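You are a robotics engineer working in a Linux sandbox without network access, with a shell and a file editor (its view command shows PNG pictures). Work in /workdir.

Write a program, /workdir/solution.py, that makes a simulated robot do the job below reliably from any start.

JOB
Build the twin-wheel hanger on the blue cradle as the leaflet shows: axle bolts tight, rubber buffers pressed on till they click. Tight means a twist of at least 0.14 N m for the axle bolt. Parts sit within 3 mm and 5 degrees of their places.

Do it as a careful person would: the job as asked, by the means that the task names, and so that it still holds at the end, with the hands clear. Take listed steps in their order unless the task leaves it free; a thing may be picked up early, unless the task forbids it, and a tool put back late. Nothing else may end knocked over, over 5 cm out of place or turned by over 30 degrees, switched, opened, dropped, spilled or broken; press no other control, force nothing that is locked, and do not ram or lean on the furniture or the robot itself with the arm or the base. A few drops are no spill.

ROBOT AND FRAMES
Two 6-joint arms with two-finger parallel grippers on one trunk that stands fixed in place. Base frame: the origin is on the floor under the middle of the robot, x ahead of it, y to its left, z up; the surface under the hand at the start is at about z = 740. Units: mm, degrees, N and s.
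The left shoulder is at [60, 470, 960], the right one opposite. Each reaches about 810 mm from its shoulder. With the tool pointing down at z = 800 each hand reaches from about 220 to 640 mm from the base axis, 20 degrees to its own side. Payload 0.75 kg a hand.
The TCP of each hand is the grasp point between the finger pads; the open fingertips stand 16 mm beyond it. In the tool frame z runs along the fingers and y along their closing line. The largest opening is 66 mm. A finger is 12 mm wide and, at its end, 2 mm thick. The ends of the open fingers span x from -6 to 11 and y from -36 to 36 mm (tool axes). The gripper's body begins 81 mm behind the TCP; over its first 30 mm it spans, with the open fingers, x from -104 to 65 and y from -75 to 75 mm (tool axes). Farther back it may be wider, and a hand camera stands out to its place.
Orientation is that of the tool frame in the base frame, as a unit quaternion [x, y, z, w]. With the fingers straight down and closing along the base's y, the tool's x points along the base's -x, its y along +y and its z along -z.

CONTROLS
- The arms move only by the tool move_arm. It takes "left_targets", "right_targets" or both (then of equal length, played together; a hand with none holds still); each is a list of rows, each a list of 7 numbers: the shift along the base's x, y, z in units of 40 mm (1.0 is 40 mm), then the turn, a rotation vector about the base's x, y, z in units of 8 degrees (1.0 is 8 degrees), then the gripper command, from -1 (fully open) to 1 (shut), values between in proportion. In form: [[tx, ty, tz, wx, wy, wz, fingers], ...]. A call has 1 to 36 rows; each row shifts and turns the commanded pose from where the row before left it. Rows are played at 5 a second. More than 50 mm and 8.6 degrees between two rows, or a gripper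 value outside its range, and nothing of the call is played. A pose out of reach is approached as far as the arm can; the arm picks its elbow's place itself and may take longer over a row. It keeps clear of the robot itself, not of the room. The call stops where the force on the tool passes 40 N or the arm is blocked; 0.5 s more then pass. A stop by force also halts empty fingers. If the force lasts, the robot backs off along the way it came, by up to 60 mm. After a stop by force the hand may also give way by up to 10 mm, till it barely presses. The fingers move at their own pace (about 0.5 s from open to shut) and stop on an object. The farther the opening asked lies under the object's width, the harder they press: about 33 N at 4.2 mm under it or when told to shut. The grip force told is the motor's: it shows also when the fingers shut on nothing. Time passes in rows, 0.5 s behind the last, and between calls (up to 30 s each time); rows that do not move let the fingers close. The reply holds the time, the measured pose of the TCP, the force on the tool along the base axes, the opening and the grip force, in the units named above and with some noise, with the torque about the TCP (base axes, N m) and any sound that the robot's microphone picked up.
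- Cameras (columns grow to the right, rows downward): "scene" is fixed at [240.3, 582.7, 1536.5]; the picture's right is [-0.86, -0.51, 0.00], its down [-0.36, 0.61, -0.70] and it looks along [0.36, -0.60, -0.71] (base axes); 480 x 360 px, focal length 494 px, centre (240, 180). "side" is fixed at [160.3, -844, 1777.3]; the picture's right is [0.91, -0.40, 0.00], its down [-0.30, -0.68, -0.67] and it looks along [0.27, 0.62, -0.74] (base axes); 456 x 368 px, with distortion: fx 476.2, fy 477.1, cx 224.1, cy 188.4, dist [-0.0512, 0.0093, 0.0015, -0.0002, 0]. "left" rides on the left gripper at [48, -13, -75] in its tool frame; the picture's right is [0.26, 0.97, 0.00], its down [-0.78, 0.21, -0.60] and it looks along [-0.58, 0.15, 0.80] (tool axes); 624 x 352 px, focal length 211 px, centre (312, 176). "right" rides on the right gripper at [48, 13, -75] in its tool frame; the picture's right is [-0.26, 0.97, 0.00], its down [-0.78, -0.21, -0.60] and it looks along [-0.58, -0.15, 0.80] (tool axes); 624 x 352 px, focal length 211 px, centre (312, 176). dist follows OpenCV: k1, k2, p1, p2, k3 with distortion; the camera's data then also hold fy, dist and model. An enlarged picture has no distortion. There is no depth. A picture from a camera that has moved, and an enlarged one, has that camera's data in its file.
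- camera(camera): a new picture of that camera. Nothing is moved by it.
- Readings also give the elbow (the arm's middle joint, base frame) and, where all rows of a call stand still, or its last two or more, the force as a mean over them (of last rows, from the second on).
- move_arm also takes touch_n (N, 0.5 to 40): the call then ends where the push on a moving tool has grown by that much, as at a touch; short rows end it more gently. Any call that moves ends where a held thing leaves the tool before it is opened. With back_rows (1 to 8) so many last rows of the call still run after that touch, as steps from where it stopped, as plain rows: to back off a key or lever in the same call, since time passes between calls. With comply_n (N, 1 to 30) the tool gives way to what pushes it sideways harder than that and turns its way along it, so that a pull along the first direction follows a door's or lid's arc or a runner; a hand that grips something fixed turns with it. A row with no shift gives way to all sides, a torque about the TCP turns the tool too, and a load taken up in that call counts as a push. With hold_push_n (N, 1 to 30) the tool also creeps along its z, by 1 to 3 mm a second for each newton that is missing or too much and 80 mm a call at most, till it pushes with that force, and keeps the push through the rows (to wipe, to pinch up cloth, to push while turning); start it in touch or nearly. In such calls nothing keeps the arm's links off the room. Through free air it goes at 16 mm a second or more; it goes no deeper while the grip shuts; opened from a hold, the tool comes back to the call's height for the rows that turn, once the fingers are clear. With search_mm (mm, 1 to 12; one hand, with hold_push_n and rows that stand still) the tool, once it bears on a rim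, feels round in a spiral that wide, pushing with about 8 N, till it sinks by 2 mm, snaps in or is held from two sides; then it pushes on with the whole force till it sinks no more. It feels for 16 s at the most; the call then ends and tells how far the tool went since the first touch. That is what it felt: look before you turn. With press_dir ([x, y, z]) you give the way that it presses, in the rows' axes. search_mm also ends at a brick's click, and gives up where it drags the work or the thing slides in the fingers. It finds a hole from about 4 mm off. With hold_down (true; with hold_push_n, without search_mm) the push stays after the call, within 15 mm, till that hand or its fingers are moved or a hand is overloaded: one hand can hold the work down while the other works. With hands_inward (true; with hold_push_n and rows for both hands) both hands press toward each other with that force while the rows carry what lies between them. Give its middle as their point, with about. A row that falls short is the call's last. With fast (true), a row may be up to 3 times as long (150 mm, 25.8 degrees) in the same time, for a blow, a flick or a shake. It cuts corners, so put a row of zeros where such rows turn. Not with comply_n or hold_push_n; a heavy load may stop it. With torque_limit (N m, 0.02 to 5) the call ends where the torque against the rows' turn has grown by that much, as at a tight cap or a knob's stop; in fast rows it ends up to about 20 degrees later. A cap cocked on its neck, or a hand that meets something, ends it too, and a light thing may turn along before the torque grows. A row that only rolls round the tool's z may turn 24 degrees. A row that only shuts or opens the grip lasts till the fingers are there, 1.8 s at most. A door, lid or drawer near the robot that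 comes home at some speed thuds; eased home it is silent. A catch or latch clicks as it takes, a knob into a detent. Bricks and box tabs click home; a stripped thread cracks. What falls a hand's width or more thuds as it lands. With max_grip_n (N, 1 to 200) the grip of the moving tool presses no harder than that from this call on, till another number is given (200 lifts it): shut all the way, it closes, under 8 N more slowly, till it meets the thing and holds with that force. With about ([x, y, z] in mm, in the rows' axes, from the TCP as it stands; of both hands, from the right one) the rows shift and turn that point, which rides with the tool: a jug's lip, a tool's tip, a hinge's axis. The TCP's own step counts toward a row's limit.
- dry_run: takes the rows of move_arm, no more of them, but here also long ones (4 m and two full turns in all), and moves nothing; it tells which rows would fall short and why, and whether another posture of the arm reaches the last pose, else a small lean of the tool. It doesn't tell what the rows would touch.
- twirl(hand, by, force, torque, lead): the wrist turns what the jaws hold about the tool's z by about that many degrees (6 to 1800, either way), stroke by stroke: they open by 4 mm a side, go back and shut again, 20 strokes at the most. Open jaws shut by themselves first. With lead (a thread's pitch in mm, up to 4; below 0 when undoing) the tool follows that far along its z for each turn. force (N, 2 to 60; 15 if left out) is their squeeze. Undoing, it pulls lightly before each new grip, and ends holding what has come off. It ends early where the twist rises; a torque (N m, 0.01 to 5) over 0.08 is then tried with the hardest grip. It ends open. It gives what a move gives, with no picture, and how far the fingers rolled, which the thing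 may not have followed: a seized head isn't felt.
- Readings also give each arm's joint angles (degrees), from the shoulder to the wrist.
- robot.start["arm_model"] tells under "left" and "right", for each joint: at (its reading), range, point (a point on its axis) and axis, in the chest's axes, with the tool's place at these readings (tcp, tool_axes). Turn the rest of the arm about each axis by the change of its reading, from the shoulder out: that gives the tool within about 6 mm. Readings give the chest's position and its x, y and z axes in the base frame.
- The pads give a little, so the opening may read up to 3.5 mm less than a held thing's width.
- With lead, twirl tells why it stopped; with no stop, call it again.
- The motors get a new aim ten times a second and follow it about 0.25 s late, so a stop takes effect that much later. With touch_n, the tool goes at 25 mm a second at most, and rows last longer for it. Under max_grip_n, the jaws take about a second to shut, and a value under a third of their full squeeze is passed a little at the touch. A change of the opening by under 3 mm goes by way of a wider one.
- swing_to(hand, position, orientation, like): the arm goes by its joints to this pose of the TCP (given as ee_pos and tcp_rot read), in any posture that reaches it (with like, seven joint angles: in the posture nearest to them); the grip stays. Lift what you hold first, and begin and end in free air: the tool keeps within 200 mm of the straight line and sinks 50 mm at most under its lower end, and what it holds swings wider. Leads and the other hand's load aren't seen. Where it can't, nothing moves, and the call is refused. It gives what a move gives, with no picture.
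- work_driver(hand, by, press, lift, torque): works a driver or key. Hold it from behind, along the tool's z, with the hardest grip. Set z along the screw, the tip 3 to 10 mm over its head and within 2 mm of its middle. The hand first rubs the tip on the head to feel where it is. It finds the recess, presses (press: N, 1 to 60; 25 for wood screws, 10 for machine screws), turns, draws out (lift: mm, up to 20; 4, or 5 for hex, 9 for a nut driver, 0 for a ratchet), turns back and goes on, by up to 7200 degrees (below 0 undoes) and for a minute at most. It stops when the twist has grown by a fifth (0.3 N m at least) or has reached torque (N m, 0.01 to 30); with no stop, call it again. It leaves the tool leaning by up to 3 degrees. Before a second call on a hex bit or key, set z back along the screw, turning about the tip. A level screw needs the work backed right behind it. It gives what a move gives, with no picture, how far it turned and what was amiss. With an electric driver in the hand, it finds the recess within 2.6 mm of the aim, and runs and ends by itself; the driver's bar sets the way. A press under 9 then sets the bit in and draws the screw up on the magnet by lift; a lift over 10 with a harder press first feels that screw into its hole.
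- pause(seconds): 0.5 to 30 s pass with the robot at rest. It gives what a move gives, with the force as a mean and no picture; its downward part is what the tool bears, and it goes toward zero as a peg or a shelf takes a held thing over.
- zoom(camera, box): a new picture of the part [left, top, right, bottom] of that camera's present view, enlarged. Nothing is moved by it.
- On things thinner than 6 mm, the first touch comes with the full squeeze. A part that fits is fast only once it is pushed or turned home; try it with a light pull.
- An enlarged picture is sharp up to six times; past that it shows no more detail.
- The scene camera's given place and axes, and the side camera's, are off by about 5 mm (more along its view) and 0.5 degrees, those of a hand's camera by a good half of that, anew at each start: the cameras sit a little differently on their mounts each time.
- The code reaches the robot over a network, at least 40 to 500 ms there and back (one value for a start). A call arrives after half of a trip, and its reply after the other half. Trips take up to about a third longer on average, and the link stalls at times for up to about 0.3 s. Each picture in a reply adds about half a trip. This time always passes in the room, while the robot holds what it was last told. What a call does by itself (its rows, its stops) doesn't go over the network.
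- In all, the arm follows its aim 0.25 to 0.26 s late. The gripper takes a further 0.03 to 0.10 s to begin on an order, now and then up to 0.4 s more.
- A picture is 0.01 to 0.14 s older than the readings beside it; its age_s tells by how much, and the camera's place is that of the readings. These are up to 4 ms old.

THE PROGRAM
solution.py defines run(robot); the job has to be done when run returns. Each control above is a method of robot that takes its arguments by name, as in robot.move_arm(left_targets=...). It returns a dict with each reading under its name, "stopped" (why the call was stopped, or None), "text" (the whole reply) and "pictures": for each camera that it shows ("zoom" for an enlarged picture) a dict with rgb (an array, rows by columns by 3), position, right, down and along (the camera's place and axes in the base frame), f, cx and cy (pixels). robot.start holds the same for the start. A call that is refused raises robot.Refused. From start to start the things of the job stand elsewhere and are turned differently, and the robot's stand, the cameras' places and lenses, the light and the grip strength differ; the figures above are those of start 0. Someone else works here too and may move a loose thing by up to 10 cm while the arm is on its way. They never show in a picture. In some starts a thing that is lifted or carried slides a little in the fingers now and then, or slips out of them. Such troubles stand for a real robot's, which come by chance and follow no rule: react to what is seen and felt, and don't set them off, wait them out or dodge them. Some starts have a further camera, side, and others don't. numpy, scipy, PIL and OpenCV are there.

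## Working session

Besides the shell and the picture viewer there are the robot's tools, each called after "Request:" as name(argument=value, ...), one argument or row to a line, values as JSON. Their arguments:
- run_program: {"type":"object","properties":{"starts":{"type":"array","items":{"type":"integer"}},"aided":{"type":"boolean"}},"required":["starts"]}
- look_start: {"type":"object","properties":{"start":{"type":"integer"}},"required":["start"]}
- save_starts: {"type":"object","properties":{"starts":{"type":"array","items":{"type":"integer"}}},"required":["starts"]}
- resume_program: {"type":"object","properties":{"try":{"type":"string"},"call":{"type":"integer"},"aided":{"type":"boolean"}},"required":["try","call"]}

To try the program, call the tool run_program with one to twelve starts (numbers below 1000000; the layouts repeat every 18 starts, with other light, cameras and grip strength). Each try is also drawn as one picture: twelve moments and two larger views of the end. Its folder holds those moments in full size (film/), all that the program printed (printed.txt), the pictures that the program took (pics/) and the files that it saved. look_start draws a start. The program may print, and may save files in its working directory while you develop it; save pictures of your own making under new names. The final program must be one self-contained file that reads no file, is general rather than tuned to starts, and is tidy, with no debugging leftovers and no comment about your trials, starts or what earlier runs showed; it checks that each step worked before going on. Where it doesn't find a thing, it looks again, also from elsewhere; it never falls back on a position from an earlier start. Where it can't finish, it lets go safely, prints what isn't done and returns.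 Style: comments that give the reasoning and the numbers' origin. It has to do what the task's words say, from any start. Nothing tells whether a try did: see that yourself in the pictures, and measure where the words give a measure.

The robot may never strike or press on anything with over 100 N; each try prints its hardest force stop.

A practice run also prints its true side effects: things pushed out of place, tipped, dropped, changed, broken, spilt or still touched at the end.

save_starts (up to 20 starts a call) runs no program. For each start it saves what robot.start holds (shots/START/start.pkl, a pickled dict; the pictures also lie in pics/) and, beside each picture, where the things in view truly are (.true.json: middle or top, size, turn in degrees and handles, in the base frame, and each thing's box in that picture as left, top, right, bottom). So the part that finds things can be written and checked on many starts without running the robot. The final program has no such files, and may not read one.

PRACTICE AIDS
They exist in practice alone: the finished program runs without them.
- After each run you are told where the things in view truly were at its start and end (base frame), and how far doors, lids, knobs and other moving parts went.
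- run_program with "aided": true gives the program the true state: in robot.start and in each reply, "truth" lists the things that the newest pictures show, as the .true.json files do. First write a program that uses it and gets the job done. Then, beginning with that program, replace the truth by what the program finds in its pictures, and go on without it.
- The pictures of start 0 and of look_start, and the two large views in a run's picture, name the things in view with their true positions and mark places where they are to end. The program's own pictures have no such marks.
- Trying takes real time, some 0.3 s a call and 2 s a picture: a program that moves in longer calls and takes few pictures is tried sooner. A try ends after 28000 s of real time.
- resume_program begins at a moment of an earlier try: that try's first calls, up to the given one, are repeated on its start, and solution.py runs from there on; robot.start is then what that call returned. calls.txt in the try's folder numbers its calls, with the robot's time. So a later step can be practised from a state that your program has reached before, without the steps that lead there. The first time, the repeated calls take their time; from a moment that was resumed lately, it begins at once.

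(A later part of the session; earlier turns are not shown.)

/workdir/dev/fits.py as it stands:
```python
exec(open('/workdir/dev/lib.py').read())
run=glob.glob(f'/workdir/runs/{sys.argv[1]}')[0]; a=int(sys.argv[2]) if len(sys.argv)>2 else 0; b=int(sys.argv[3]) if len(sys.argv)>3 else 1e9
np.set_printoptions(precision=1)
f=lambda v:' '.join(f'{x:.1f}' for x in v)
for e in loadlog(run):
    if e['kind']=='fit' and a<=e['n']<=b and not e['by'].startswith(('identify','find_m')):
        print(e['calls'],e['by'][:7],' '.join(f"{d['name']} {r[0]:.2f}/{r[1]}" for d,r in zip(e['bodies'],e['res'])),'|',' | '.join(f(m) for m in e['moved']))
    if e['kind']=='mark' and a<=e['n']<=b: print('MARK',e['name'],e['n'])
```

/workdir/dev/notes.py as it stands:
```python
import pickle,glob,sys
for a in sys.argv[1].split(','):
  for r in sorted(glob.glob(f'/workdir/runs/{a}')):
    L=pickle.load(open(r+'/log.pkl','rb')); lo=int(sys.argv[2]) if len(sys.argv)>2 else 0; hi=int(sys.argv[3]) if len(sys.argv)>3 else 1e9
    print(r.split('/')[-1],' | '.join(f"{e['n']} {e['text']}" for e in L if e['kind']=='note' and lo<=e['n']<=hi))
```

```bash
cd /workdir && cat src/j_job.py
```

```text
# ----------------------------------------------------------------------------------------------
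# The job, in the leaflet's order
# ----------------------------------------------------------------------------------------------

class Job(Hands):
    def __init__(self, robot):
        super().__init__(robot)
        self.obstacles = []     # where the fingertips met something that was not seen
        self.steps = {'find the cradle': self.begin, 'put the frame on its pins': self.place_frame}
        for actions in ([('slide in the {} wheel', self.place_wheel)], [('put in the {} bush', self.place_bush)],
                        [('lay on the {} washer', self.place_washer)],
                        [('put in the {} bolt', self.place_bolt), ('tighten the {} bolt', self.tighten)],
                        [('press on the {} buffer', self.place_buffer)]):
            for name, side in SIDES.items():
                self.steps.update({words.format(name): partial(action, side) for words, action in actions})

    def choose(self, name, side):
        """The part that is in a hand already, or else the one nearest to its seat."""
        for arm in self.arms:
            if arm.part and arm.part.name == name:
                return arm.part
            if arm.part:
                self.put_away(arm)
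        self.search(name)
        parts = [part for part in self.loose if part.name == name]
        if not parts:
            raise Trouble(f'no {name} is to be found')
        return min(parts, key=lambda part: norm(part.p - self.seat(name, side)[:3, 3]))

    def inspect(self, arm, thing, seat):
        """Rises and looks at a thing that was let go at its seat; gives how far it is off (mm)."""
        self.rise(arm)
        thing.T = seat()
        self.locate(arm, thing, seat)
        note(thing.name, 'off', thing.p - seat()[:3, 3])
        return thing.p - seat()[:3, 3]

    def accept(self, part):
        self.loose.remove(part)
        self.built.append(part)

    @contextmanager
    def relying_on(self, part, arm):
        """If a grip fails for the second time at what is done within, this part may have been pushed from its place."""
        try:
            yield
        except Trouble:
            if arm.troubles:
                self.built.remove(part)
                self.loose.append(part)
            raise

    def place_frame(self):
        """The frame is lifted onto the cradle by its tail. That grip has neither the reach nor the room to set
        it on the pins, so it is wheeled there by a fork."""
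        frame, seat = self.frame, self.cradle.T @ FRAME_SEAT
        for _ in range(10):
            self.search('frame')
            if frame.T is None:
                raise Trouble('the frame is not to be found')
            at_pins = app(frame.T @ inv(FRAME_SEAT), PIVOT) - app(self.cradle.T, PIVOT)
            note('frame', frame.p - seat[:3, 3], rotvec(frame.T[:3, :3]), at_pins)
            if frame.held:
                self.put_away(next(arm for arm in self.arms if arm.part))
            elif norm(at_pins[:2]) < 2 and max(frame.p[2] - seat[2, 3], at_pins[2]) < 2.5 and norm(rotvec(frame.T[:3, :3])) < 3:
                frame.T = level(frame.T, seat[2, 3])
                self.built.append(frame)
                return
            elif self.on_cradle(frame.T):
                self.wheel_frame(seat, True)
            elif self.plan_lift(frame.T, 2):
                self.lift_frame()
            else:
                self.look_over_frame()
                if not self.plan_lift(frame.T, 2):
                    self.wheel_frame(self.place_to_lift_from(), False)
        raise Trouble('the frame does not get onto its pins')

    def on_cradle(self, T):
        return (abs(app(inv(self.cradle.T) @ T, [*FRAME_WEIGHT_AT, 0])[:2]) < [90, 122]).all()

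    def look_at_frame(self, arm):
        view = self.locate(arm, self.frame)
        if not self.on_cradle(self.frame.T):
            self.measure_rest(view)

    def look_over_frame(self):
        ways = self.room(self.frame).reaches(self.arms, self.frame, self.frame.T)
        if not ways:
            raise Trouble('the frame is out of reach')
        arm, key = min(ways, key=lambda key: ways[key][0])
        self.use(arm)
        self.travel(arm, raised(ways[arm, key][1], 70), FULLY_OPEN)
        self.look_at_frame(arm)

    def plan_lift(self, T, gap):
        """The easiest arm and grip to take the frame from a pose to the cradle, with this gap round the fingers."""
        room, options = self.room(self.frame), []
        for grip in map(tail_grip, (15, 20, 25, 30)):
            sweep = [app(T @ pose([-back, 0, 0]) @ grip, hand_points(opening)[0]) for back, opening in ((6, 46), (0, 46), (0, 38))]
            if room.gap(np.vstack(sweep), self.frame) > gap and all(norm(app(T @ grip, TIP) - spot) > 10 for spot in self.obstacles):
                options += [(strain(arm, T @ grip) + room.crowding(T @ grip, 46, self.frame) + strain(arm, stage @ grip), arm, grip)
                            for arm in self.arms for stage in self.stages(self.frame)]
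        best = min(options, key=lambda option: option[0], default=[np.inf])
        return best[1:] if best[0] < 20 else None

    def place_to_lift_from(self):
        """The nearest pose on the wooden rest that leaves room for the fingers under the tail."""
        steps = np.r_[np.arange(-36, 37, 6), np.arange(48, 200, 16), -np.arange(48, 200, 16)]
        moves = product(steps, steps, (0, 15, -15, 30, -30), (6.5, 4))
        for x, y, turn, gap in sorted(moves, key=lambda move: norm(move[:2]) + 2 * abs(move[2]) - 8 * move[3]):
            T = level(self.frame.T, BENCH) @ pose([x, y, 0]) @ about([-30, 0, 0], rz(turn))
            if abs(self.floor(app(T, self.frame.underside), self.frame).max() - BENCH - REST_TOP) < 1:      # on the rest and on nothing else
                T = self.frame_at_rest(T)
                if self.plan_lift(T, gap):
                    note('shift', x, y, turn, gap)
                    return T
        raise Trouble('there is no way to get the fingers under the frame')

    def lift_frame(self):
        frame, over = self.frame, None
        for _ in range(3):
            plan = self.plan_lift(frame.T, 2) or self.plan_lift(frame.T, 0.5)
            if not plan:
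                return
            arm, grip = plan
            behind = frame.T @ pose([-5, 0, 0]) @ grip
            if over is not None and arm is over[0] and (abs(pose_error(behind, over[1])) < 11).all():
                break
            over = arm, behind
            self.use(arm)
            self.travel(arm, raised(behind, HOVER + 15), FULLY_OPEN)
            self.look_at_frame(arm)
        note('lift', arm.side[0], round(angle(grip[:3, 2], -UP)))
        if self.descend(arm, behind, 46, 14) > 2:
            self.obstacles.append(app(frame.T @ grip, TIP))
            raise Trouble('the fingers do not get down beside the tail of the frame')
        # The fingers push the frame ahead of them, before and after they have centred it, to be sure of the touch.
        for ahead in (2.5, 4.5):
            arm.set_fingers(41)
            for _ in range(3):
                arm.nudge(frame.T @ pose([ahead, 0, 0]) @ grip, TIP)
            arm.set_fingers(0, max_grip_n=HARDEST)
        frame.T, start = arm.T @ inv(grip), arm.T
        if not 33 < arm.width < 38:
            raise Trouble('the grip on the frame failed')
        self.take_hold(arm, frame, inv(grip))
        try:
            self.rise(arm, 14)
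            self.measure_hold(arm, (frame.middle, frame.radius))
            note('hold', pose_error(inv(arm.in_hand), grip, TIP))
            if norm(rotvec((arm.in_hand @ grip)[:3, :3])) > 5:
                raise Trouble('the frame tips in the fingers')
        except Trouble:
            arm.in_hand = inv(grip)
            arm.follow(arm.line(start), 4, push=0)
            self.let_go(arm)
            arm.follow(arm.line(behind), 4, push=0)
            raise

    def wheel_frame(self, goal, onto_pins):
        """Moves the frame like a barrow: a fork is lifted, and the far end of the crossbar slides along, so that
        the grip bears no twist. On the cradle the tail is lifted 7 mm over the pins. On the bench it goes higher,
        or it would drag the rest along."""
        frame, room = self.frame, self.room(self.frame)
        floor, high = (BENCH + CRADLE_TOP, 17) if self.on_cradle(goal) else (BENCH, 36)

        def tilted(T, side, height=high):
            return level(T, floor) @ about([0, -118 * side, 0], rx(side * height / 118 / RAD))

        def ways(T):
            drag = {side: max(-self.rest.gap(app(tilted(T, side), frame.underside)), 0) if self.rest.T is not None else 0 for side in (1, -1)}
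            return {(arm, key): [(cost + strain(arm, tilted(T, key[1][0]) @ inv(T) @ tool)) / 2 + drag[key[1][0]]]
                    for (arm, key), (cost, tool, *_) in room.reaches(self.arms, frame, T).items()}

        here = ways(frame.T)
        cost, arm, key = best_carry(here, ways(goal))
        if cost > 25:       # half the turn, for now
            goal, onto_pins = self.frame_at_rest(goal @ pose(R=rz(heading((inv(goal) @ frame.T)[:, 0]) / 2))), False
            cost, arm, key = best_carry(here, ways(goal))
        if cost == np.inf:
            raise Trouble('the frame is out of reach')
        note('wheel', arm.side[0], key, round(cost, 1))
        self.pick(arm, key, frame)
        tool = lambda T, height=high: tilted(T, key[1][0], height) @ inv(arm.in_hand)
        try:
            arm.load *= 0.7
            up = tool(frame.T)
            arm.follow([*arm.line(up), *arm.line(tool(goal), up)], 8, push=0)
            if onto_pins:
                for height in (16, 13):
                    self.measure_hold(arm, (frame.middle, frame.radius))
                    arm.settle(tool(goal, height), self.lead_point(arm), 0.7, 5)
                left = arm.lower(tool(goal, 0), self.lead_point(arm), 1.5, 10, PIN_TOP - 4, 25, partial(tool, goal))
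                note('left', round(left, 1))
                arm.relax()
            else:
                arm.follow(arm.line(goal @ inv(arm.in_hand)), 5, push=arm.load)
        finally:
            self.let_go(arm)
        self.rise(arm)
        frame.T = goal
        self.look_at_frame(arm)

    def place_wheel(self, side):
        """The wheel is set on the wooden pad, which is as high as the frame's plate, and slid into the fork."""
        wheel, seat = self.choose('wheel', side), lambda: self.seat('wheel', side)
        in_fork = not wheel.held and norm(wheel.p - seat()[:3, 3]) < SLIDE - 5
        arm = self.fetch(wheel, seat(), not in_fork)
        if not in_fork:
            goal = self.bring(arm, lambda: seat() @ pose([-SLIDE, 0, 0]), planned=seat())
            arm.lower(raised(goal, -3), self.lead_point(arm), 1.5, 7)
        centred = lambda: pose([*(seat()[:2, 3] - wheel.p[:2]), 0]) @ arm.T
        try:
            arm.follow(arm.line(centred()), 6, push=1.5)
            self.measure_hold(arm, (wheel.middle, 40))
            arm.settle(centred(), self.lead_point(arm), 0.4, 6)
        finally:        # lifted from under the fork, it would take the frame along
            self.let_go(arm)
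        if norm(self.inspect(arm, wheel, seat)[:2]) > 1.5:      # the chamfer of its bore takes up 2.6 mm
            raise Trouble('the wheel is not under the hole of its fork')
        self.accept(wheel)

    def place_bush(self, side):
        """The bush falls the last 3.5 mm, as the fingertips reach under its flange."""
        if not self.seated('wheel', side):
            self.place_wheel(side)
        bush, seat = self.choose('bush', side), lambda: self.seat('bush', side)
        if bush.held or norm(bush.p - seat()[:3, 3]) > 3:
            entry = FORK_TOP - PLATE - 3.5
            arm = self.fetch(bush, raised(seat(), 3.5))
            goal = self.bring(arm, lambda: raised(seat(), 3.5), entry, watched=True)
            self.insert(arm, entry, (goal, 5.5))
            with self.relying_on(self.seated('wheel', side), arm):      # its tip pushes the wheel into line
                left = arm.lower(goal, self.lead_point(arm), 1.5, 9, entry - 10)
                note('bush left', round(left, 1))
                if left > entry - 10:
                    raise Trouble('the bush does not go into the wheel')
            self.let_go(arm)
            if norm(self.inspect(arm, bush, seat)) > 3:
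                raise Trouble('the bush is not home')
        bush.T = level(bush.T, seat()[2, 3])
        self.accept(bush)

    def place_washer(self, side):
        """A washer is as wide as the flange under it: fingers that close on both bring them into line."""
        washer, bush = self.choose('washer', side), self.seated('bush', side)
        seat = lambda: pose([*app(bush.T, 27 * UP)[:2], self.seat('washer', side)[2, 3]])
        tips_at = lambda height: raised(goal, seat()[2, 3] + height - self.fingertip_height(arm, goal))
        off = washer.p - seat()[:3, 3]
        if washer.held or norm(off) > 8:
            arm = self.fetch(washer, seat())
            goal = self.bring(arm, seat, 2.0)
            arm.lower(tips_at(0.5), self.lead_point(arm), 1.0, 6)
            arm.settle(tips_at(0.5), self.lead_point(arm), 0.6, 3)
            self.let_go(arm, 4)
            arm.lower(tips_at(-2.5), TIP, 1.5, 8)
        else:       # it lies off the middle: the fingers have to close along that line
            poses = [(10 * (1 - (T[:2, 1] @ unit(off[:2])) ** 2), T) for key, _, poses in grips(washer, seat()) if key[1] == 'top' for _, T in poses]
            (_, goal, opening), arm = min(((self.room().easiest(arm, poses, 26, washer), arm) for arm in self.arms), key=lambda way: way[0][0])
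            if goal is None:
                raise Trouble('the washer is out of reach')
            self.use(arm)
            self.travel(arm, raised(goal, HOVER), FULLY_OPEN)
            self.locate(arm, washer)
            self.descend(arm, tips_at(-2.5), opening)
        arm.set_fingers(washer.width - 1)      # they just touch; a squeeze would shoot the washer out like a pip
        self.let_go(arm)
        if norm(self.inspect(arm, washer, seat)[:2]) > 1.6:      # the bush's chamfer takes up 1.8 mm
            raise Trouble('the washer is not in line with its bush')
        self.accept(washer)

    def place_bolt(self, side):
        """The tip is aimed at the washer's hole, and from there on at the thread."""
        loose = lambda: raised(self.seat('bolt', side), THREAD)
        if 'bolt' in self.missing() and self.lost_at is not None and norm((self.lost_at - loose()[:3, 3])[:2]) < 15:
            bolt = Part('bolt')     # it may have fallen into its hole
            bolt.T = loose()
            if self.find_standing(self.go_to_bolt(bolt)[0], bolt, side) is not None:
                return self.built.append(bolt)
        if not self.seated('washer', side):
            self.place_washer(side)
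        bolt, washer = self.choose('bolt', side), self.seated('washer', side)
        arm = self.fetch(bolt, raised(loose(), 14))
        entry = SEATS['washer'] + washer.height - SEATS['bolt'] - THREAD
        goal = self.bring(arm, lambda: pose([*washer.p[:2], loose()[2, 3]]), entry, watched=True, beside=washer)
        on_axle = self.tool_for(arm, loose(), goal)
        with self.relying_on(washer, arm):
            self.insert(arm, entry, (goal, 3.5), (on_axle, 9))
        arm.lower(raised(on_axle, max(washer.p[2] + 4 - self.fingertip_height(arm, on_axle), 1)), self.lead_point(arm), 2.0, 8, patience=5)
        note('bolt in', bolt.p - loose()[:3, 3])
        self.let_go(arm)
        self.rise(arm)
        bolt.T = loose()
        if self.find_standing(arm, bolt, side) is None:
            self.forget(bolt)
            raise Trouble('the bolt is not seen standing in its bush')
        self.accept(bolt)

    def find_standing(self, arm, bolt, side):
        """Measures a bolt that stands in its bush; gives its height over its seat, or None if it is not there.
        The second look is from a little higher, where it glints differently."""
        was = bolt.T
        for again in (False, True):
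            if again:
                self.step_back(arm)
            view = self.sight(arm, (app(self.seat('bolt', side), (bolt.grip + 2) * UP), 22))
            seat, start, options = self.seat('bolt', side), view.T, []
            for height, yaw in product((0.5, THREAD), (0, 20, 40)):
                bolt.T, view.T = raised(seat, height) @ pose(R=rz(yaw)), start
                tilt = 0.6 + height / 6
                freedom = Freedom(bolt, [0.8, 0.8, 1.5, tilt, tilt, 7], pose(app(self.frame.T, [0, side * AXLE_Y, FORK_TOP])))
                options.append((fit(view, [bolt], [freedom, Freedom(view, view.doubt)], self.known)[bolt][0] - height / 300, bolt.T))
            share, bolt.T = max(options, key=lambda option: option[0])
            note('stands', round(share, 2), bolt.p - seat[:3, 3])
            if share > 0.45:
                return bolt.p[2] - seat[2, 3]
        bolt.T = was

    def go_to_bolt(self, bolt):
        """Takes a hand over a bolt that stands; gives the arm, the lean and the first azimuth with which a stroke
        of 60 degrees round it is easiest."""
        room, options = self.room(), []
        for arm, lean, first in product(self.arms, range(10, 55, 5), range(-90, 150, 10)):
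            poses = [head_grip(bolt, lean, first - turn) for turn in (0, 30, 60)]
            cost = sum(strain(arm, T) for T in poses)
            if cost < np.inf:
                options.append((cost + sum(room.crowding(T, 34, bolt) for T in poses), arm, lean, first))
        cost, arm, lean, first = min(options, key=lambda option: option[0], default=[np.inf] * 4)
        if cost == np.inf:
            raise Trouble('the bolt is out of reach')
        note('turn', arm.side[0], lean, first, round(cost, 1))
        self.use(arm)
        self.travel(arm, raised(head_grip(bolt, lean, first - 30), HOVER), FULLY_OPEN)
        return arm, lean, first

    def tighten(self, side):
        """The leaning hand swings round the bolt in strokes of 60 degrees, from one pair of flats to the next.

        Once the bolt is tight, the head's corners prise the fingers apart. Against the hardest grip that takes
        about 0.3 N m, twice what is asked, and the thread bears it."""
        bolt = self.seated('bolt', side)
        arm, lean, first = self.go_to_bolt(bolt)
        tool = partial(head_grip, bolt, lean)
        arc = lambda start, end: [arm.joints(tool(azimuth)) for azimuth in np.linspace(start, end, 13)[1:]]
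        height = self.find_standing(arm, bolt, side)
        if height is None:
            raise Trouble('the head of the bolt is not to be made out')
        start = first - (first - heading(bolt.T[:, 0]) - 30) % 60       # here the fingers face two flats
        arm.follow(arm.line(raised(tool(start), HOVER)))
        self.descend(arm, tool(start), 34)
        arm.set_fingers(0, max_grip_n=HARDEST)
        flats, twists = 18.6, [0.0, 0.0]        # the flats are 19 mm apart, and the pads give
        for stroke in range(28):
            # Near its seat the bolt is felt in short steps, so that the fingers never ride over the corners.
            near, azimuth = min(height, THREAD) - stroke * PITCH / 6 < 1.3, start
            while azimuth > first - 60:
                step = 60 if not near else 15 if twists[-1] < np.median(twists) + 0.07 and arm.width < flats + 0.3 else 6
                arm.follow(arc(azimuth, max(azimuth - step, first - 60)), 40, 0, bool(azimuth == start), push=2)
                if not 15 < arm.width < 23:
                    raise Trouble('the fingers have lost the head of the bolt')
                idle, azimuth, flats = np.median(twists), azimuth - step, min(flats, arm.width)
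                twists.append(arm.twist)
                if min(twists[-2:]) > idle + 0.2 or (arm.width > flats + 0.9 and arm.twist > idle + 0.004 * arm.squeeze):
                    note('tight', stroke, arm.width, idle, twists[-5:], arm.squeeze)
                    self.let_go(arm, 6)
                    self.rise(arm)
                    height = self.find_standing(arm, bolt, side)
                    if height is None or height > THREAD / 2 + 0.3:
                        raise Trouble('the bolt is stiff, but its head is not seen on the washer')
                    return
            arm.follow(arc(first - 60, first), 40, 34, True)
            start = first
        raise Trouble('the bolt does not get tight')

    def place_buffer(self, side):
        """Only the click tells that a buffer is home: without it, it stands just 1 mm higher. It takes some 7 N."""
        buffer, seat = self.choose('buffer', side), lambda: self.seat('buffer', side)
        entry, clicked = STUD_TOP - PLATE, lambda: any(arm.clicked for arm in self.arms)
        on_stud = not buffer.held and norm(buffer.p - seat()[:3, 3]) < entry
        if not on_stud:
            for arm in self.arms:
                arm.clicked = False
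        if not clicked():
            upright = on_stud and angle(buffer.T[:3, 2], UP) < 8      # one that sits cocked is lifted off first
            arm = self.fetch(buffer, seat(), not on_stud)
            if not upright:
                goal = self.bring(arm, seat, entry, watched=True)
                if arm.lower(raised(goal, entry - 5), self.lead_point(arm), 1.0, 10, 2, 35) > 2.5:
                    raise Trouble('the buffer does not go onto its stud')
            try:
                arm.set_fingers(0, max_grip_n=25)
                for push in (4, 6, 9, 12, 16, 20):
                    down = np.clip(buffer.p[2] - seat()[2, 3], 0, 3.5) + 0.5
                    arm.follow(arm.line(raised(arm.T, -down)), 2, push=push)
                    if clicked():
                        break
                note('buffer', arm.clicked, push, buffer.p - seat()[:3, 3])
                arm.relax()
                # The bolts have turned the frame to the end of its play; the buffer is a handle to set it straight.
                straighten = about(app(self.cradle.T, PIVOT), rz(-heading(self.frame.T[:, 0])))
                arm.settle(straighten @ arm.T, TIP, 1.0, 6)
                for thing in self.built:
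                    thing.T = straighten @ thing.T
            finally:        # pulled up, it would take the frame along
                self.let_go(arm)
            if norm(self.inspect(arm, buffer, seat)) > 3 or not clicked():
                raise Trouble('the buffer has not clicked home')
            note('yaw', heading(self.frame.T[:, 0]))
        self.accept(buffer)


def run(robot):
    job, troubles = Job(robot), (Trouble, robot.Refused, np.linalg.LinAlgError)
    left, tries = list(job.steps), 0
    while left and tries < 10:
        try:
            if tries and job.cradle.T is not None:
                job.recover()
            job.steps[left[0]]()
            mark(job, left[0])
            left, tries = left[1:], 0
        except troubles as trouble:
            print(f'{left[0]}: {trouble}')
            tries += 1
    for arm in job.arms:
        for action in ([lambda arm: job.recover()] if left else []) + [lambda arm: arm.part and job.put_away(arm), job.park]:
            try:
                action(arm)
            except troubles as trouble:
                print(trouble)
    print('Not done: ' + '; '.join(left) if left else 'The hanger is built.')
```

```bash
cd /workdir && cat dev/dbg.py dev/x.py dev/xp.py dev/moves.py; python3 dev/moves.py '034*227' 525 545
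```

```text
# ---- dev only ----
import pickle,time,traceback
LOG=[]; TM={}
class Spy:
    def __init__(s,r): s.r=r; s.n=0; s.start=r.start; s.Refused=r.Refused; s.truth=None; s.time=0
    def __getattr__(s,name):
        def call(**k):
            s.n+=1; t0=time.time(); o=getattr(s.r,name)(**k); TM[name]=TM.get(name,0)+time.time()-t0; s.time=o.get('time',s.time)
            for p in o.get('pictures',{}).values(): p['call']=s.n
            if o.get('truth'): s.truth=o['truth']; LOG.append(dict(kind='truth',n=s.n,truth=o['truth']))
            if name=='move_arm' or name=='pause':
                t=o['text']; sd='left' if 'left_targets' in k else 'right'
                LOG.append(dict(kind='move',n=s.n,side=sd,text=t,time=o['time'],pos=o[sd+'_ee_pos'],rot=o[sd+'_tcp_rot'],F=o[sd+'_wrist_force'],M=o[sd+'_moment'],w=o[sd+'_gripper_width'],stopped=o['stopped']))
            return o
        return call
_pinit=Picture.__init__
def _p(self,d): _pinit(self,d); self.call=d.get('call')
Picture.__init__=_p
_fit=fit
def _bd(b): return dict(name=b.name,T=b.T.copy(),held=b.held)
def fit(views,bodies,freedoms,scene=(),coarse=True):
    import sys
    V=views if isinstance(views,list) else [views]; before=[b.T.copy() for b in bodies]; T0=V[-1].T.copy()
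    r=_fit(views,bodies,freedoms,scene,coarse)
    for v in V: LOG.append(dict(kind='fit',by=sys._getframe(1).f_code.co_name,n=SPY.n,calls=[p.call for p in v.pictures],T=v.T.copy(),T0=T0,fingers=[f.T.copy() for f in v.fingers],before=before,
        bodies=[_bd(b) for b in bodies],scene=[_bd(b) for b in scene if b not in bodies],res=[r[b] for b in bodies],moved=[f.moved for f in freedoms],sd=[np.sqrt(np.diag(f.doubt)) for f in freedoms],grey=getattr(v,'grey',None)))
    return r
_play=Arm.play
def _pl(self,*a,**k):
    import sys
    try: return _play(self,*a,**k)
    finally: LOG.append(dict(kind='play',by=sys._getframe(1).f_code.co_name+'<'+sys._getframe(2).f_code.co_name,n=SPY.n,side=self.side,T=self.T,q=self.q.copy(),aim=self.aim,way=self.way.copy(),part=None if self.part is None else self.part.T.copy(),w=self.width))
Arm.play=_pl
def dump(J):
    A=[{k:(v.copy() if hasattr(v,'copy') else v) for k,v in a.__dict__.items() if k not in('robot','part')} for a in J.arms]
    return dict(arms=A,fixed=[b.T for b in (J.cradle,J.frame,J.board,J.rest)],loose=[_bd(b) for b in J.loose],built=[_bd(b) for b in J.built],lost=J.lost_at,wood=J.wood)
def restore(J,S):
    for a,d in zip(J.arms,S['arms']): a.__dict__.update(dict(clicked=False,held_width=0,**{}),**d)
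    for b,T in zip((J.cradle,J.frame,J.board,J.rest),S['fixed']): b.T=T
    def mk(d):
        if d['name']=='frame': return J.frame
        p=Part(d['name']); p.T=d['T']; return p
    J.loose=[mk(d) for d in S['loose']]; J.built=[mk(d) for d in S['built']]; J.lost_at=S.get('lost')
def resumed(robot,run,name):
    m=[e for e in pickle.load(open(f'/workdir/runs/{run}/log.pkl','rb')) if e['kind']=='mark' and e['name']==name][-1]
    init=Arm.__init__; Arm.__init__=lambda s,r,side: s.__dict__.update(robot=r,part=None)
    J=Job(robot); Arm.__init__=init; restore(J,m['state']); robot.n=m['n']
    return J
def go_on(robot,run,name,last=None):
    """the real run from a mark on"""
    global Job
    J=resumed(robot,run,name); K=list(J.steps); K=K[K.index(name)+1:K.index(last)+1 if last else None]
    J.steps={k:J.steps[k] for k in K}; Job=lambda r:J; _run(robot)
def mark(J,name): LOG.append(dict(kind='mark',name=name,n=SPY.n,time=SPY.time,state=dump(J)))
def note(*a):
    if a[0]=='left':
        LIMIT.append(0)
        if len(LIMIT)>12: raise RuntimeError('too many barrow moves')
    t=' '.join(str(x) for x in a).replace('np.float64',''); LOG.append(dict(kind='note',n=SPY.n,text=t))
_run=run; _print=print
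LIMIT=[14]
def print(*a):
    _pr(*a); LIMIT[0]-=1
    if LIMIT[0]==0: raise RuntimeError('too many troubles')
def _pr(*a): _print(SPY.n,*[str(x).replace('; the commanded pose is now the measured one','')[:(50 if str(x).startswith('Not done') else 130)] for x in a]); LOG.append(dict(kind='note',n=SPY.n,text='!! '+' '.join(map(str,a))))
def run(robot):
    global SPY
    SPY=Spy(robot); np.set_printoptions(precision=1,suppress=True,linewidth=200); t=time.time()
    try: dev(SPY)
    except Exception: _pr(' < '.join(f'{f.name}:{f.lineno}' for f in traceback.extract_tb(__import__('sys').exc_info()[2])[::-1]),traceback.format_exc().strip().split('\n')[-1])
    finally:
        pickle.dump(LOG,open('log.pkl','wb')); _pr('calls',SPY.n,'sim',round(SPY.time),'real',round(time.time()-t))
def upto(robot,last):
    global Job
    J=Job(robot); K=list(J.steps); J.steps={k:J.steps[k] for k in K[:K.index(last)+1]}; Job=lambda r:J; _run(robot)
def dev(robot): _run(robot)
def dev(robot): upto(robot,'put in the left bush')
exec(open('/workdir/dev/lib.py').read())
run=glob.glob(f'/workdir/runs/{sys.argv[1]}')[0]; a=int(sys.argv[2]); b=int(sys.argv[3]); f=lambda v,k=1:' '.join(f'{x:.{k}f}' for x in v)
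for e in loadlog(run):
    if not a<=e['n']<=b: continue
    if e['kind']=='move': m=e
    if e['kind']=='play':
        snd=[l for l in m['text'].split('\n') if 'sound' in l or 'heard' in l]
        print(e['n'],e['side'][0],e['by'][:16],'tip',f(app(e['T'],TIP)),'part',f(e['part'][:3,3]) if e['part'] is not None else '-','lag',f((e['aim']-e['q'])[[0,1,2,3,4,5]],2) if e['aim'] is not None else None,'F',f(m['F'],0),'Mz',m['M'][2],'w',e['w'],m['stopped'] or '',*snd)
525 r follow<descend tip 421.6 -198.4 755.3 part - lag -0.46 0.46 -0.79 0.03 0.02 -0.41 F -2 1 8 Mz 0.04 w 45.2 
526 r nudge<settle tip 419.2 -192.6 754.9 part - lag -1.21 0.94 -0.86 -0.99 0.39 -0.03 F -4 1 12 Mz -0.06 w 32.4 
527 r nudge<settle tip 417.5 -188.8 755.2 part - lag -1.94 1.25 -0.45 -1.62 0.27 0.03 F -4 4 16 Mz -0.06 w 24.2 
528 r nudge<settle tip 417.5 -188.6 755.2 part - lag -2.05 1.66 -0.19 -1.50 0.58 -0.09 F -4 5 17 Mz -0.08 w 23.8 
529 r nudge<lower tip 417.5 -188.6 755.2 part - lag -2.05 1.75 0.27 -1.71 0.62 -0.09 F -1 7 21 Mz -0.1 w 23.4 
530 r nudge<lower tip 417.5 -188.6 755.2 part - lag -2.05 1.84 0.45 -1.71 0.67 -0.09 F -1 7 22 Mz -0.14 w 23.8 
531 r nudge<lower tip 417.5 -188.7 755.2 part - lag -2.06 2.00 0.32 -1.64 0.88 -0.14 F -1 6 22 Mz -0.09 w 23.8 
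532 r nudge<lower tip 417.5 -188.7 755.2 part - lag -2.06 2.06 0.45 -1.71 0.96 -0.14 F -1 8 23 Mz -0.17 w 23.8 
533 r nudge<lower tip 417.5 -188.7 755.2 part - lag -2.06 2.06 0.45 -1.71 1.05 -0.14 F -1 8 22 Mz -0.12 w 23.8 
534 r nudge<lower tip 417.5 -188.7 755.2 part - lag -2.06 2.06 0.45 -1.71 1.13 -0.14 F -1 7 22 Mz -0.13 w 23.8 
535 r nudge<lower tip 417.5 -188.7 755.2 part - lag -2.06 2.06 0.45 -1.71 1.21 -0.14 F -1 8 23 Mz -0.16 w 23.8 
536 r nudge<lower tip 417.5 -188.7 755.2 part - lag -2.06 2.06 0.45 -1.71 1.29 -0.14 F 0 9 23 Mz -0.17 w 23.8 
537 r nudge<lower tip 417.5 -188.8 755.2 part - lag -2.05 2.07 0.43 -1.71 1.38 -0.13 F 0 10 22 Mz -0.14 w 23.8 
538 r nudge<lower tip 417.4 -188.8 755.3 part - lag -2.06 2.09 0.42 -1.71 1.46 -0.14 F 1 10 19 Mz -0.16 w 23.8 
539 r nudge<lower tip 417.5 -188.8 755.3 part - lag -2.05 2.08 0.47 -1.71 1.53 -0.13 F 1 11 19 Mz -0.18 w 23.8 
540 r nudge<lower tip 417.5 -188.8 755.3 part - lag -2.07 2.01 0.62 -1.64 1.38 -0.20 F 3 11 20 Mz -0.18 w 23.8 
541 r nudge<lower tip 417.5 -188.8 755.3 part - lag -2.05 2.14 0.47 -1.77 1.64 -0.13 F 2 10 20 Mz -0.21 w 23.8 
542 r nudge<lower tip 417.5 -188.8 755.3 part - lag -2.05 2.14 0.47 -1.77 1.72 -0.13 F 2 11 20 Mz -0.16 w 23.8 
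543 r nudge<lower tip 417.5 -188.9 755.3 part - lag -2.04 2.15 0.45 -1.77 1.79 -0.12 F 2 10 21 Mz -0.16 w 23.8 
544 r nudge<lower tip 417.5 -188.9 755.3 part - lag -2.04 2.15 0.45 -1.77 1.79 -0.12 F 1 10 20 Mz -0.22 w 23.8 
545 r nudge<lower tip 417.5 -188.9 755.3 part - lag -2.04 2.15 0.45 -1.77 1.79 -0.12 F 1 11 20 Mz -0.18 w 23.8 
```

```bash
cd /workdir && python3 dev/notes.py '034*227' 480 830 | tr '|' '\n'; python3 dev/moves.py '034*227' 515 526; python3 dev/fits.py '034*227' 510 526; cat dev/show.py; cat src/g_plan.py
```

```text
034_start227 485 washer off [ 1.5 -0.1  0.3] 
 485 washer r (-20, 'top') 1.0  
 494 short -0.3 
 520 washer off [-0.3  0.4  0.5] 
 520 bolt r (80, 'shank') 9.8 stage 
 608 short 10.8 
 608 !! put in the left bolt: the fingers do not get down round the bolt 
 613 bolt r (-85, 'shank') 10.4 stage 
 701 short 11.6 
 701 !! put in the left bolt: the fingers do not get down round the bolt 
 706 bolt r (75, 'shank') 11.7 stage 
 794 short 10.5 
 794 !! put in the left bolt: the fingers do not get down round the bolt 
 799 bolt r (90, 'pinch') 11.7 stage 
 809 short 0.3 
 823 bolt r (-50, 'top') 5.6 
515 r nudge<lower tip 534.7 -107.1 784.4 part - lag -0.28 -0.32 -1.13 0.25 0.50 -0.24 F 0 1 0 Mz 0.01 w 30.0 
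516 r set_fingers<plac tip 534.4 -107.0 784.2 part - lag -0.28 -0.36 -1.08 0.15 0.40 -0.17 F -1 0 2 Mz -0.03 w 26.5 
517 r set_fingers<let_ tip 534.3 -107.2 784.0 part - lag -0.27 -0.33 -1.17 0.16 0.47 -0.19 F -0 -1 1 Mz -0.01 w 38.6 
518 r follow<rise tip 533.3 -108.8 817.4 part - lag -0.22 -1.61 -2.11 -0.11 0.44 -0.12 F 1 0 -1 Mz -0.01 w 38.6 
522 r follow<travel tip 424.2 -200.8 780.0 part - lag -0.11 -0.09 -0.58 0.08 0.06 0.00 F 1 -0 1 Mz -0.06 w 65.9 
525 r follow<descend tip 421.6 -198.4 755.3 part - lag -0.46 0.46 -0.79 0.03 0.02 -0.41 F -2 1 8 Mz 0.04 w 45.2 
526 r nudge<settle tip 419.2 -192.6 754.9 part - lag -1.21 0.94 -0.86 -0.99 0.39 -0.03 F -4 1 12 Mz -0.06 w 32.4 
[519, 520] sight cradle 0.99/167 frame 0.82/322 | 0.4 -0.4 0.3 0.1 0.1 0.0 | 0.2 -0.2 -0.0 0.0 0.0 -0.0
[519, 520] locate washer 0.93/134 | -0.3 0.4 0.5 0.0 0.0 0.0 | -0.0 -0.0 -0.2 0.0 -0.0 -0.0
MARK lay on the right washer 520
[523, 524] sight cradle 0.96/140 frame 0.75/76 | -1.0 0.3 -0.2 -0.1 0.1 -0.1 | -0.0 -0.0 -0.0 0.0 0.0 0.0
[523, 524] locate bolt 0.56/243 | 0.7 -0.1 0.1 0.3 -0.4 0.1 | 0.1 0.1 0.1 -0.0 0.1 -0.0
[523, 524] locate bolt 0.59/245 | 0.7 -0.1 0.2 0.9 -1.2 0.3 | 0.0 0.0 0.0 -0.0 0.0 -0.0
exec(open('/workdir/dev/lib.py').read())
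# usage: show.py run:call[:w] ...   overlay of the last fit that used this picture call
ims=[]; cols=2; scale=1
for a in sys.argv[1:]:
    if a.startswith('c='): cols=int(a[2:]); continue
    if a.startswith('s='): scale=float(a[2:]); continue
    run,c,*o=a.split(':'); run=glob.glob(f'/workdir/runs/{run}')[0]; c=int(c); L=loadlog(run)
    es=[e for e in L if e['kind']=='fit' and c in e['calls']]
    if not es or 'raw' in o: ims.append(label(picof(run,c).rgb,c)); continue
    e=es[-1]; v=viewof(run,e); p=v.pictures[e['calls'].index(c)]
    B=[mkbody(d) for d in e['bodies']+e['scene']]
    ims.append(label(overlay(v,p,B),c))
sheet(ims,cols,scale=scale)


# ----------------------------------------------------------------------------------------------
# Choosing an arm and a grip. With the tool upright an arm doesn't reach the axles, so the tool leans.
# ----------------------------------------------------------------------------------------------

FORK_GRIP, FORK_WIDTH = np.array([-6.0, AXLE_Y, FORK_TOP - 2]), 26.0
TIP = np.array([np.mean(TIP_X), 0, TIP_Z])
ROOM = 7.0          # each finger's room at the side of a thing that it goes down to
SHANKS = dict(bolt=(22, 8), bush=(10, 14))      # where else these can be held, and their width there
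UNSURE = dict(pinch=2, flat=4)      # the cost of grips that have little hold
HOVER = 35.0        # the height over a grip or a seat from which the hand looks
TRUNK = (190, 835)  # the front (x) and the top (z) of the robot's own body, as dry_run tells them


@lru_cache
def hand_points(opening):
    """Points on the fingers, and on the gripper's body as the task gives it and the wrist, in the tool's frame."""
    (z0, *tip), (z1, *root) = FINGER_WEDGE
    fingers = []
    for z in (16, 13, 10, 6, 2, -3, -9, -16, -24, -34, -46, -58):
        x0, x1, y0, y1 = np.add(tip, np.subtract(root, tip) * (z - z0) / (z1 - z0))
        fingers += [(x, s * (y + opening / 2), z) for x in np.linspace(x0, x1, 4) for y in (y0, y1) for s in (1, -1)]
    body = [*product(np.linspace(-104, 65, 8), np.linspace(-75, 75, 7), (-81, -111)), *product((-70, 70), (-45, 45), [-HAND])]
    return np.array(fingers), np.array(body)


def pad_point(lean, below):
    """The middle of the finger's level chord at the height below over its lowest corner, in the tool's frame."""
    lean = wrap(lean, 180)
    down = np.array([np.sin(lean * RAD), np.cos(lean * RAD)])
    (z0, a0, b0, *_), (z1, a1, b1, *_) = FINGER_WEDGE
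    corners = np.array([(a1, z1), (a0, z0), (b0, z0), (b1, z1)])
    depth = corners @ down - (corners @ down).max() + below
    ends = [p + (q - p) * d / (d - e) for p, q, d, e in zip(corners, corners[1:], depth, depth[1:]) if (d > 0) != (e > 0)]
    x, z = np.mean(ends, axis=0)
    return np.array([x, 0, z])


def grips(thing, T):
    """Ways to grip a thing that has this pose: a key, which is the same for grips that hold it alike, the
    width between the fingers, and tool poses, each with a cost for being askew."""
    tilt = angle(T[:3, 2], UP)
    lying = 45 < tilt < 135

    def placed(point, pad, turns, skews=(0,)):
        """A lying part swings round between the closing fingers, so they may come down on it askew."""
        turns = [(skew, rz(skew) @ T[:3, :3] @ R) for R in turns for skew in skews]
        return [((skew / 14) ** 2 + (R[2, 1] / 0.22) ** 2, pose(app(T, point) - R @ pad, R)) for skew, R in turns if R[2, 2] < -0.5]

    for lean in (lean for lean in range(-175, 180, 5) if abs(abs(lean) - tilt) < 60):       # against the thing's axis
        if not isinstance(thing, Part):
            for side, spin in product((1, -1), (0, 180)):
                yield (lean, (side, spin)), FORK_WIDTH, placed(FORK_GRIP * [1, side, 1], pad_point(lean, 7), [tool_axes(spin, lean)])
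        elif not lying:
            turns = [tool_axes(azimuth, lean) for azimuth in range(0, 360, 6)]
            yield (lean, 'top'), thing.width, placed(thing.grip * UP, pad_point(lean, thing.below), turns)
            if thing.name == 'washer':      # off its peg, the fingertips can't reach under it
                yield (lean, 'flat'), thing.width, placed(thing.grip * UP, pad_point(lean, 1.8), turns)
            if thing.name in SHANKS and tilt > 135:
                yield (lean, 'shank'), SHANKS[thing.name][1], placed(SHANKS[thing.name][0] * UP, TIP - [0, 0, 3], turns)
        else:
            turns = [tool_axes(heading(T[2, :2]) + side + roll, lean) for side in (0, 180) for roll in (0, 12, -12)]
            yield (lean, 'top'), thing.width, placed(thing.grip * UP, TIP - [0, 0, 6], turns, (0, 15, -15))
            if thing.name in SHANKS:
                yield (lean, 'shank'), SHANKS[thing.name][1], placed(SHANKS[thing.name][0] * UP, TIP - [0, 0, 3], turns, (0, 20, -20))
    if thing.name == 'bolt' and lying:      # the head is pinched like a coin, with the fingertips just clear of the shank
        turns = [T[:3, :3].T @ tool_axes(heading(T[:3, 2]) + side, lean) for side in (90, -90) for lean in range(-55, 60, 5)]
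        yield (90, 'pinch'), 11.5, placed(thing.grip * UP, TIP + [0, 0, 4.5], turns, (0, 12, -12, 24, -24))


def tail_grip(lean):
    """The tool's pose on the frame for lifting it. The frame weighs 4.7 N and twists out of a weak grip anywhere
    but next to its centre of weight: at the root of the tail, with the fingers' steeper edges bearing on the
    crossbar and ending 2 mm under it."""
    R = tool_axes(180, -lean)
    return pose([-22, 0, -2] - R @ [TIP_X[1], 0, TIP_Z], R)


def head_grip(bolt, lean, azimuth):
    """The tool pose for turning a bolt that stands; the fingertips stay 2 mm over its washer."""
    R = tool_axes(azimuth, lean)
    return pose(app(bolt.T, bolt.grip * UP) - R @ pad_point(lean, 3.5), R)


def allowed(q):
    return (q > LOWEST).all() and (q < HIGHEST).all()


def trunk_gap(arm, X):
    return ((X - arm.shift)[:, [0, 2]] - TRUNK).max(1).min()


def strain(arm, T):
    """How awkward a tool pose is; infinite if it, or the one over it, is out of reach."""
    q = arm.joints(T)
    if not (allowed(q) and allowed(arm.joints(raised(T, 70)))):
        return np.inf
    if trunk_gap(arm, app(T, np.vstack(hand_points(FULLY_OPEN)))) < 22:
        return np.inf
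    sight = angle(T[:3, :3] @ ([0, 0, 12] - arm.mount[:3, 3]), -UP)        # a flat view tells little about distance
    return ((max(66 - q[2], 0) / 13) ** 2 + (max(q[1] - 63, 0) / 4) ** 2 + (max(28 - q[4], 0) / 10) ** 2
            + (q[3] / 70) ** 2 + 0.5 * (q[5] / 160) ** 8 + (angle(T[:3, 2], -UP) / 35) ** 2 + (sight / 50) ** 4)


class Room:
    """What the hand has to keep clear of: the bench, the known things and the leaflet.

    The leaflet stands behind the cradle and behind every part, and leans back by 30 degrees or more."""

    def __init__(self, bodies, leaflet, failed=()):
        self.bodies, self.leaflet, self.failed = bodies, leaflet, failed
        self.sweep = np.zeros((1, 3))       # the shifts through which the hand comes to its pose
        self.favourite = None               # the pose that the hand hovers over already

    def gap(self, X, without=None):
        near = [b.gap(X) for b in self.bodies if b is not without and b.T is not None and not b.held]
        height = X[:, 2] - BENCH
        return min(height.min(), ((self.leaflet - X[:, 0]) * np.cos(30 * RAD) + height * np.sin(30 * RAD)).min(), *near)

    def crowding(self, T, opening, thing):
        """A cost for a hand that comes close to other things, infinite if it meets them. Where a grip has
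        failed, something unknown may be in the way."""
        fingers, body = (self.gap(np.vstack(app(T, X) + self.sweep[:, None]), thing) for X in hand_points(opening))
        if fingers < -2.1 or body < 5:
            return np.inf
        unknown = sum(2 * np.exp(-(norm(pose_error(T, other, TIP)) / 25) ** 2) for other in self.failed)
        return (max(2.5 - fingers, 0) / 2) ** 2 + (max(20 - body, 0) / 10) ** 2 + unknown

    def easiest(self, arm, poses, width, thing):
        """The best of some tool poses: its cost, the pose and the opening to go down with."""
        best = np.inf, None, None
        if self.favourite is not None:
            poses = [(askew + 0.6 * (abs(pose_error(T, self.favourite)) > 10).any(), T) for askew, T in poses]
        for cost, T in sorted(((strain(arm, T) + askew, T) for askew, T in poses), key=lambda pair: pair[0]):
            for room, dearer in ((ROOM, 0), (3, 1.5)):
                if cost + dearer < best[0]:
                    total = cost + dearer + self.crowding(T, min(width + 2 * room, FULLY_OPEN), thing)
                    best = min(best, (total, T, min(width + 2 * room, FULLY_OPEN)), key=lambda option: option[0])
        return best

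    def reaches(self, arms, thing, T, keys=None):
        """For each arm and kind of grip that can hold the thing in this pose, the easiest way to."""
        found = {(arm, key): (*self.easiest(arm, poses, width, thing), width)
                 for key, width, poses in grips(thing, T) for arm in arms if keys is None or (arm, key) in keys}
        return {key: way for key, way in found.items() if way[0] < np.inf}


def best_carry(here, there):
    """The cheapest grip that serves at both ends: its cost, arm and key."""
    return min(((here[k][0] + there[k][0] + UNSURE.get(k[1][1], 0), *k) for k in here if k in there),
               key=lambda carry: carry[0], default=(np.inf, None, None))
```

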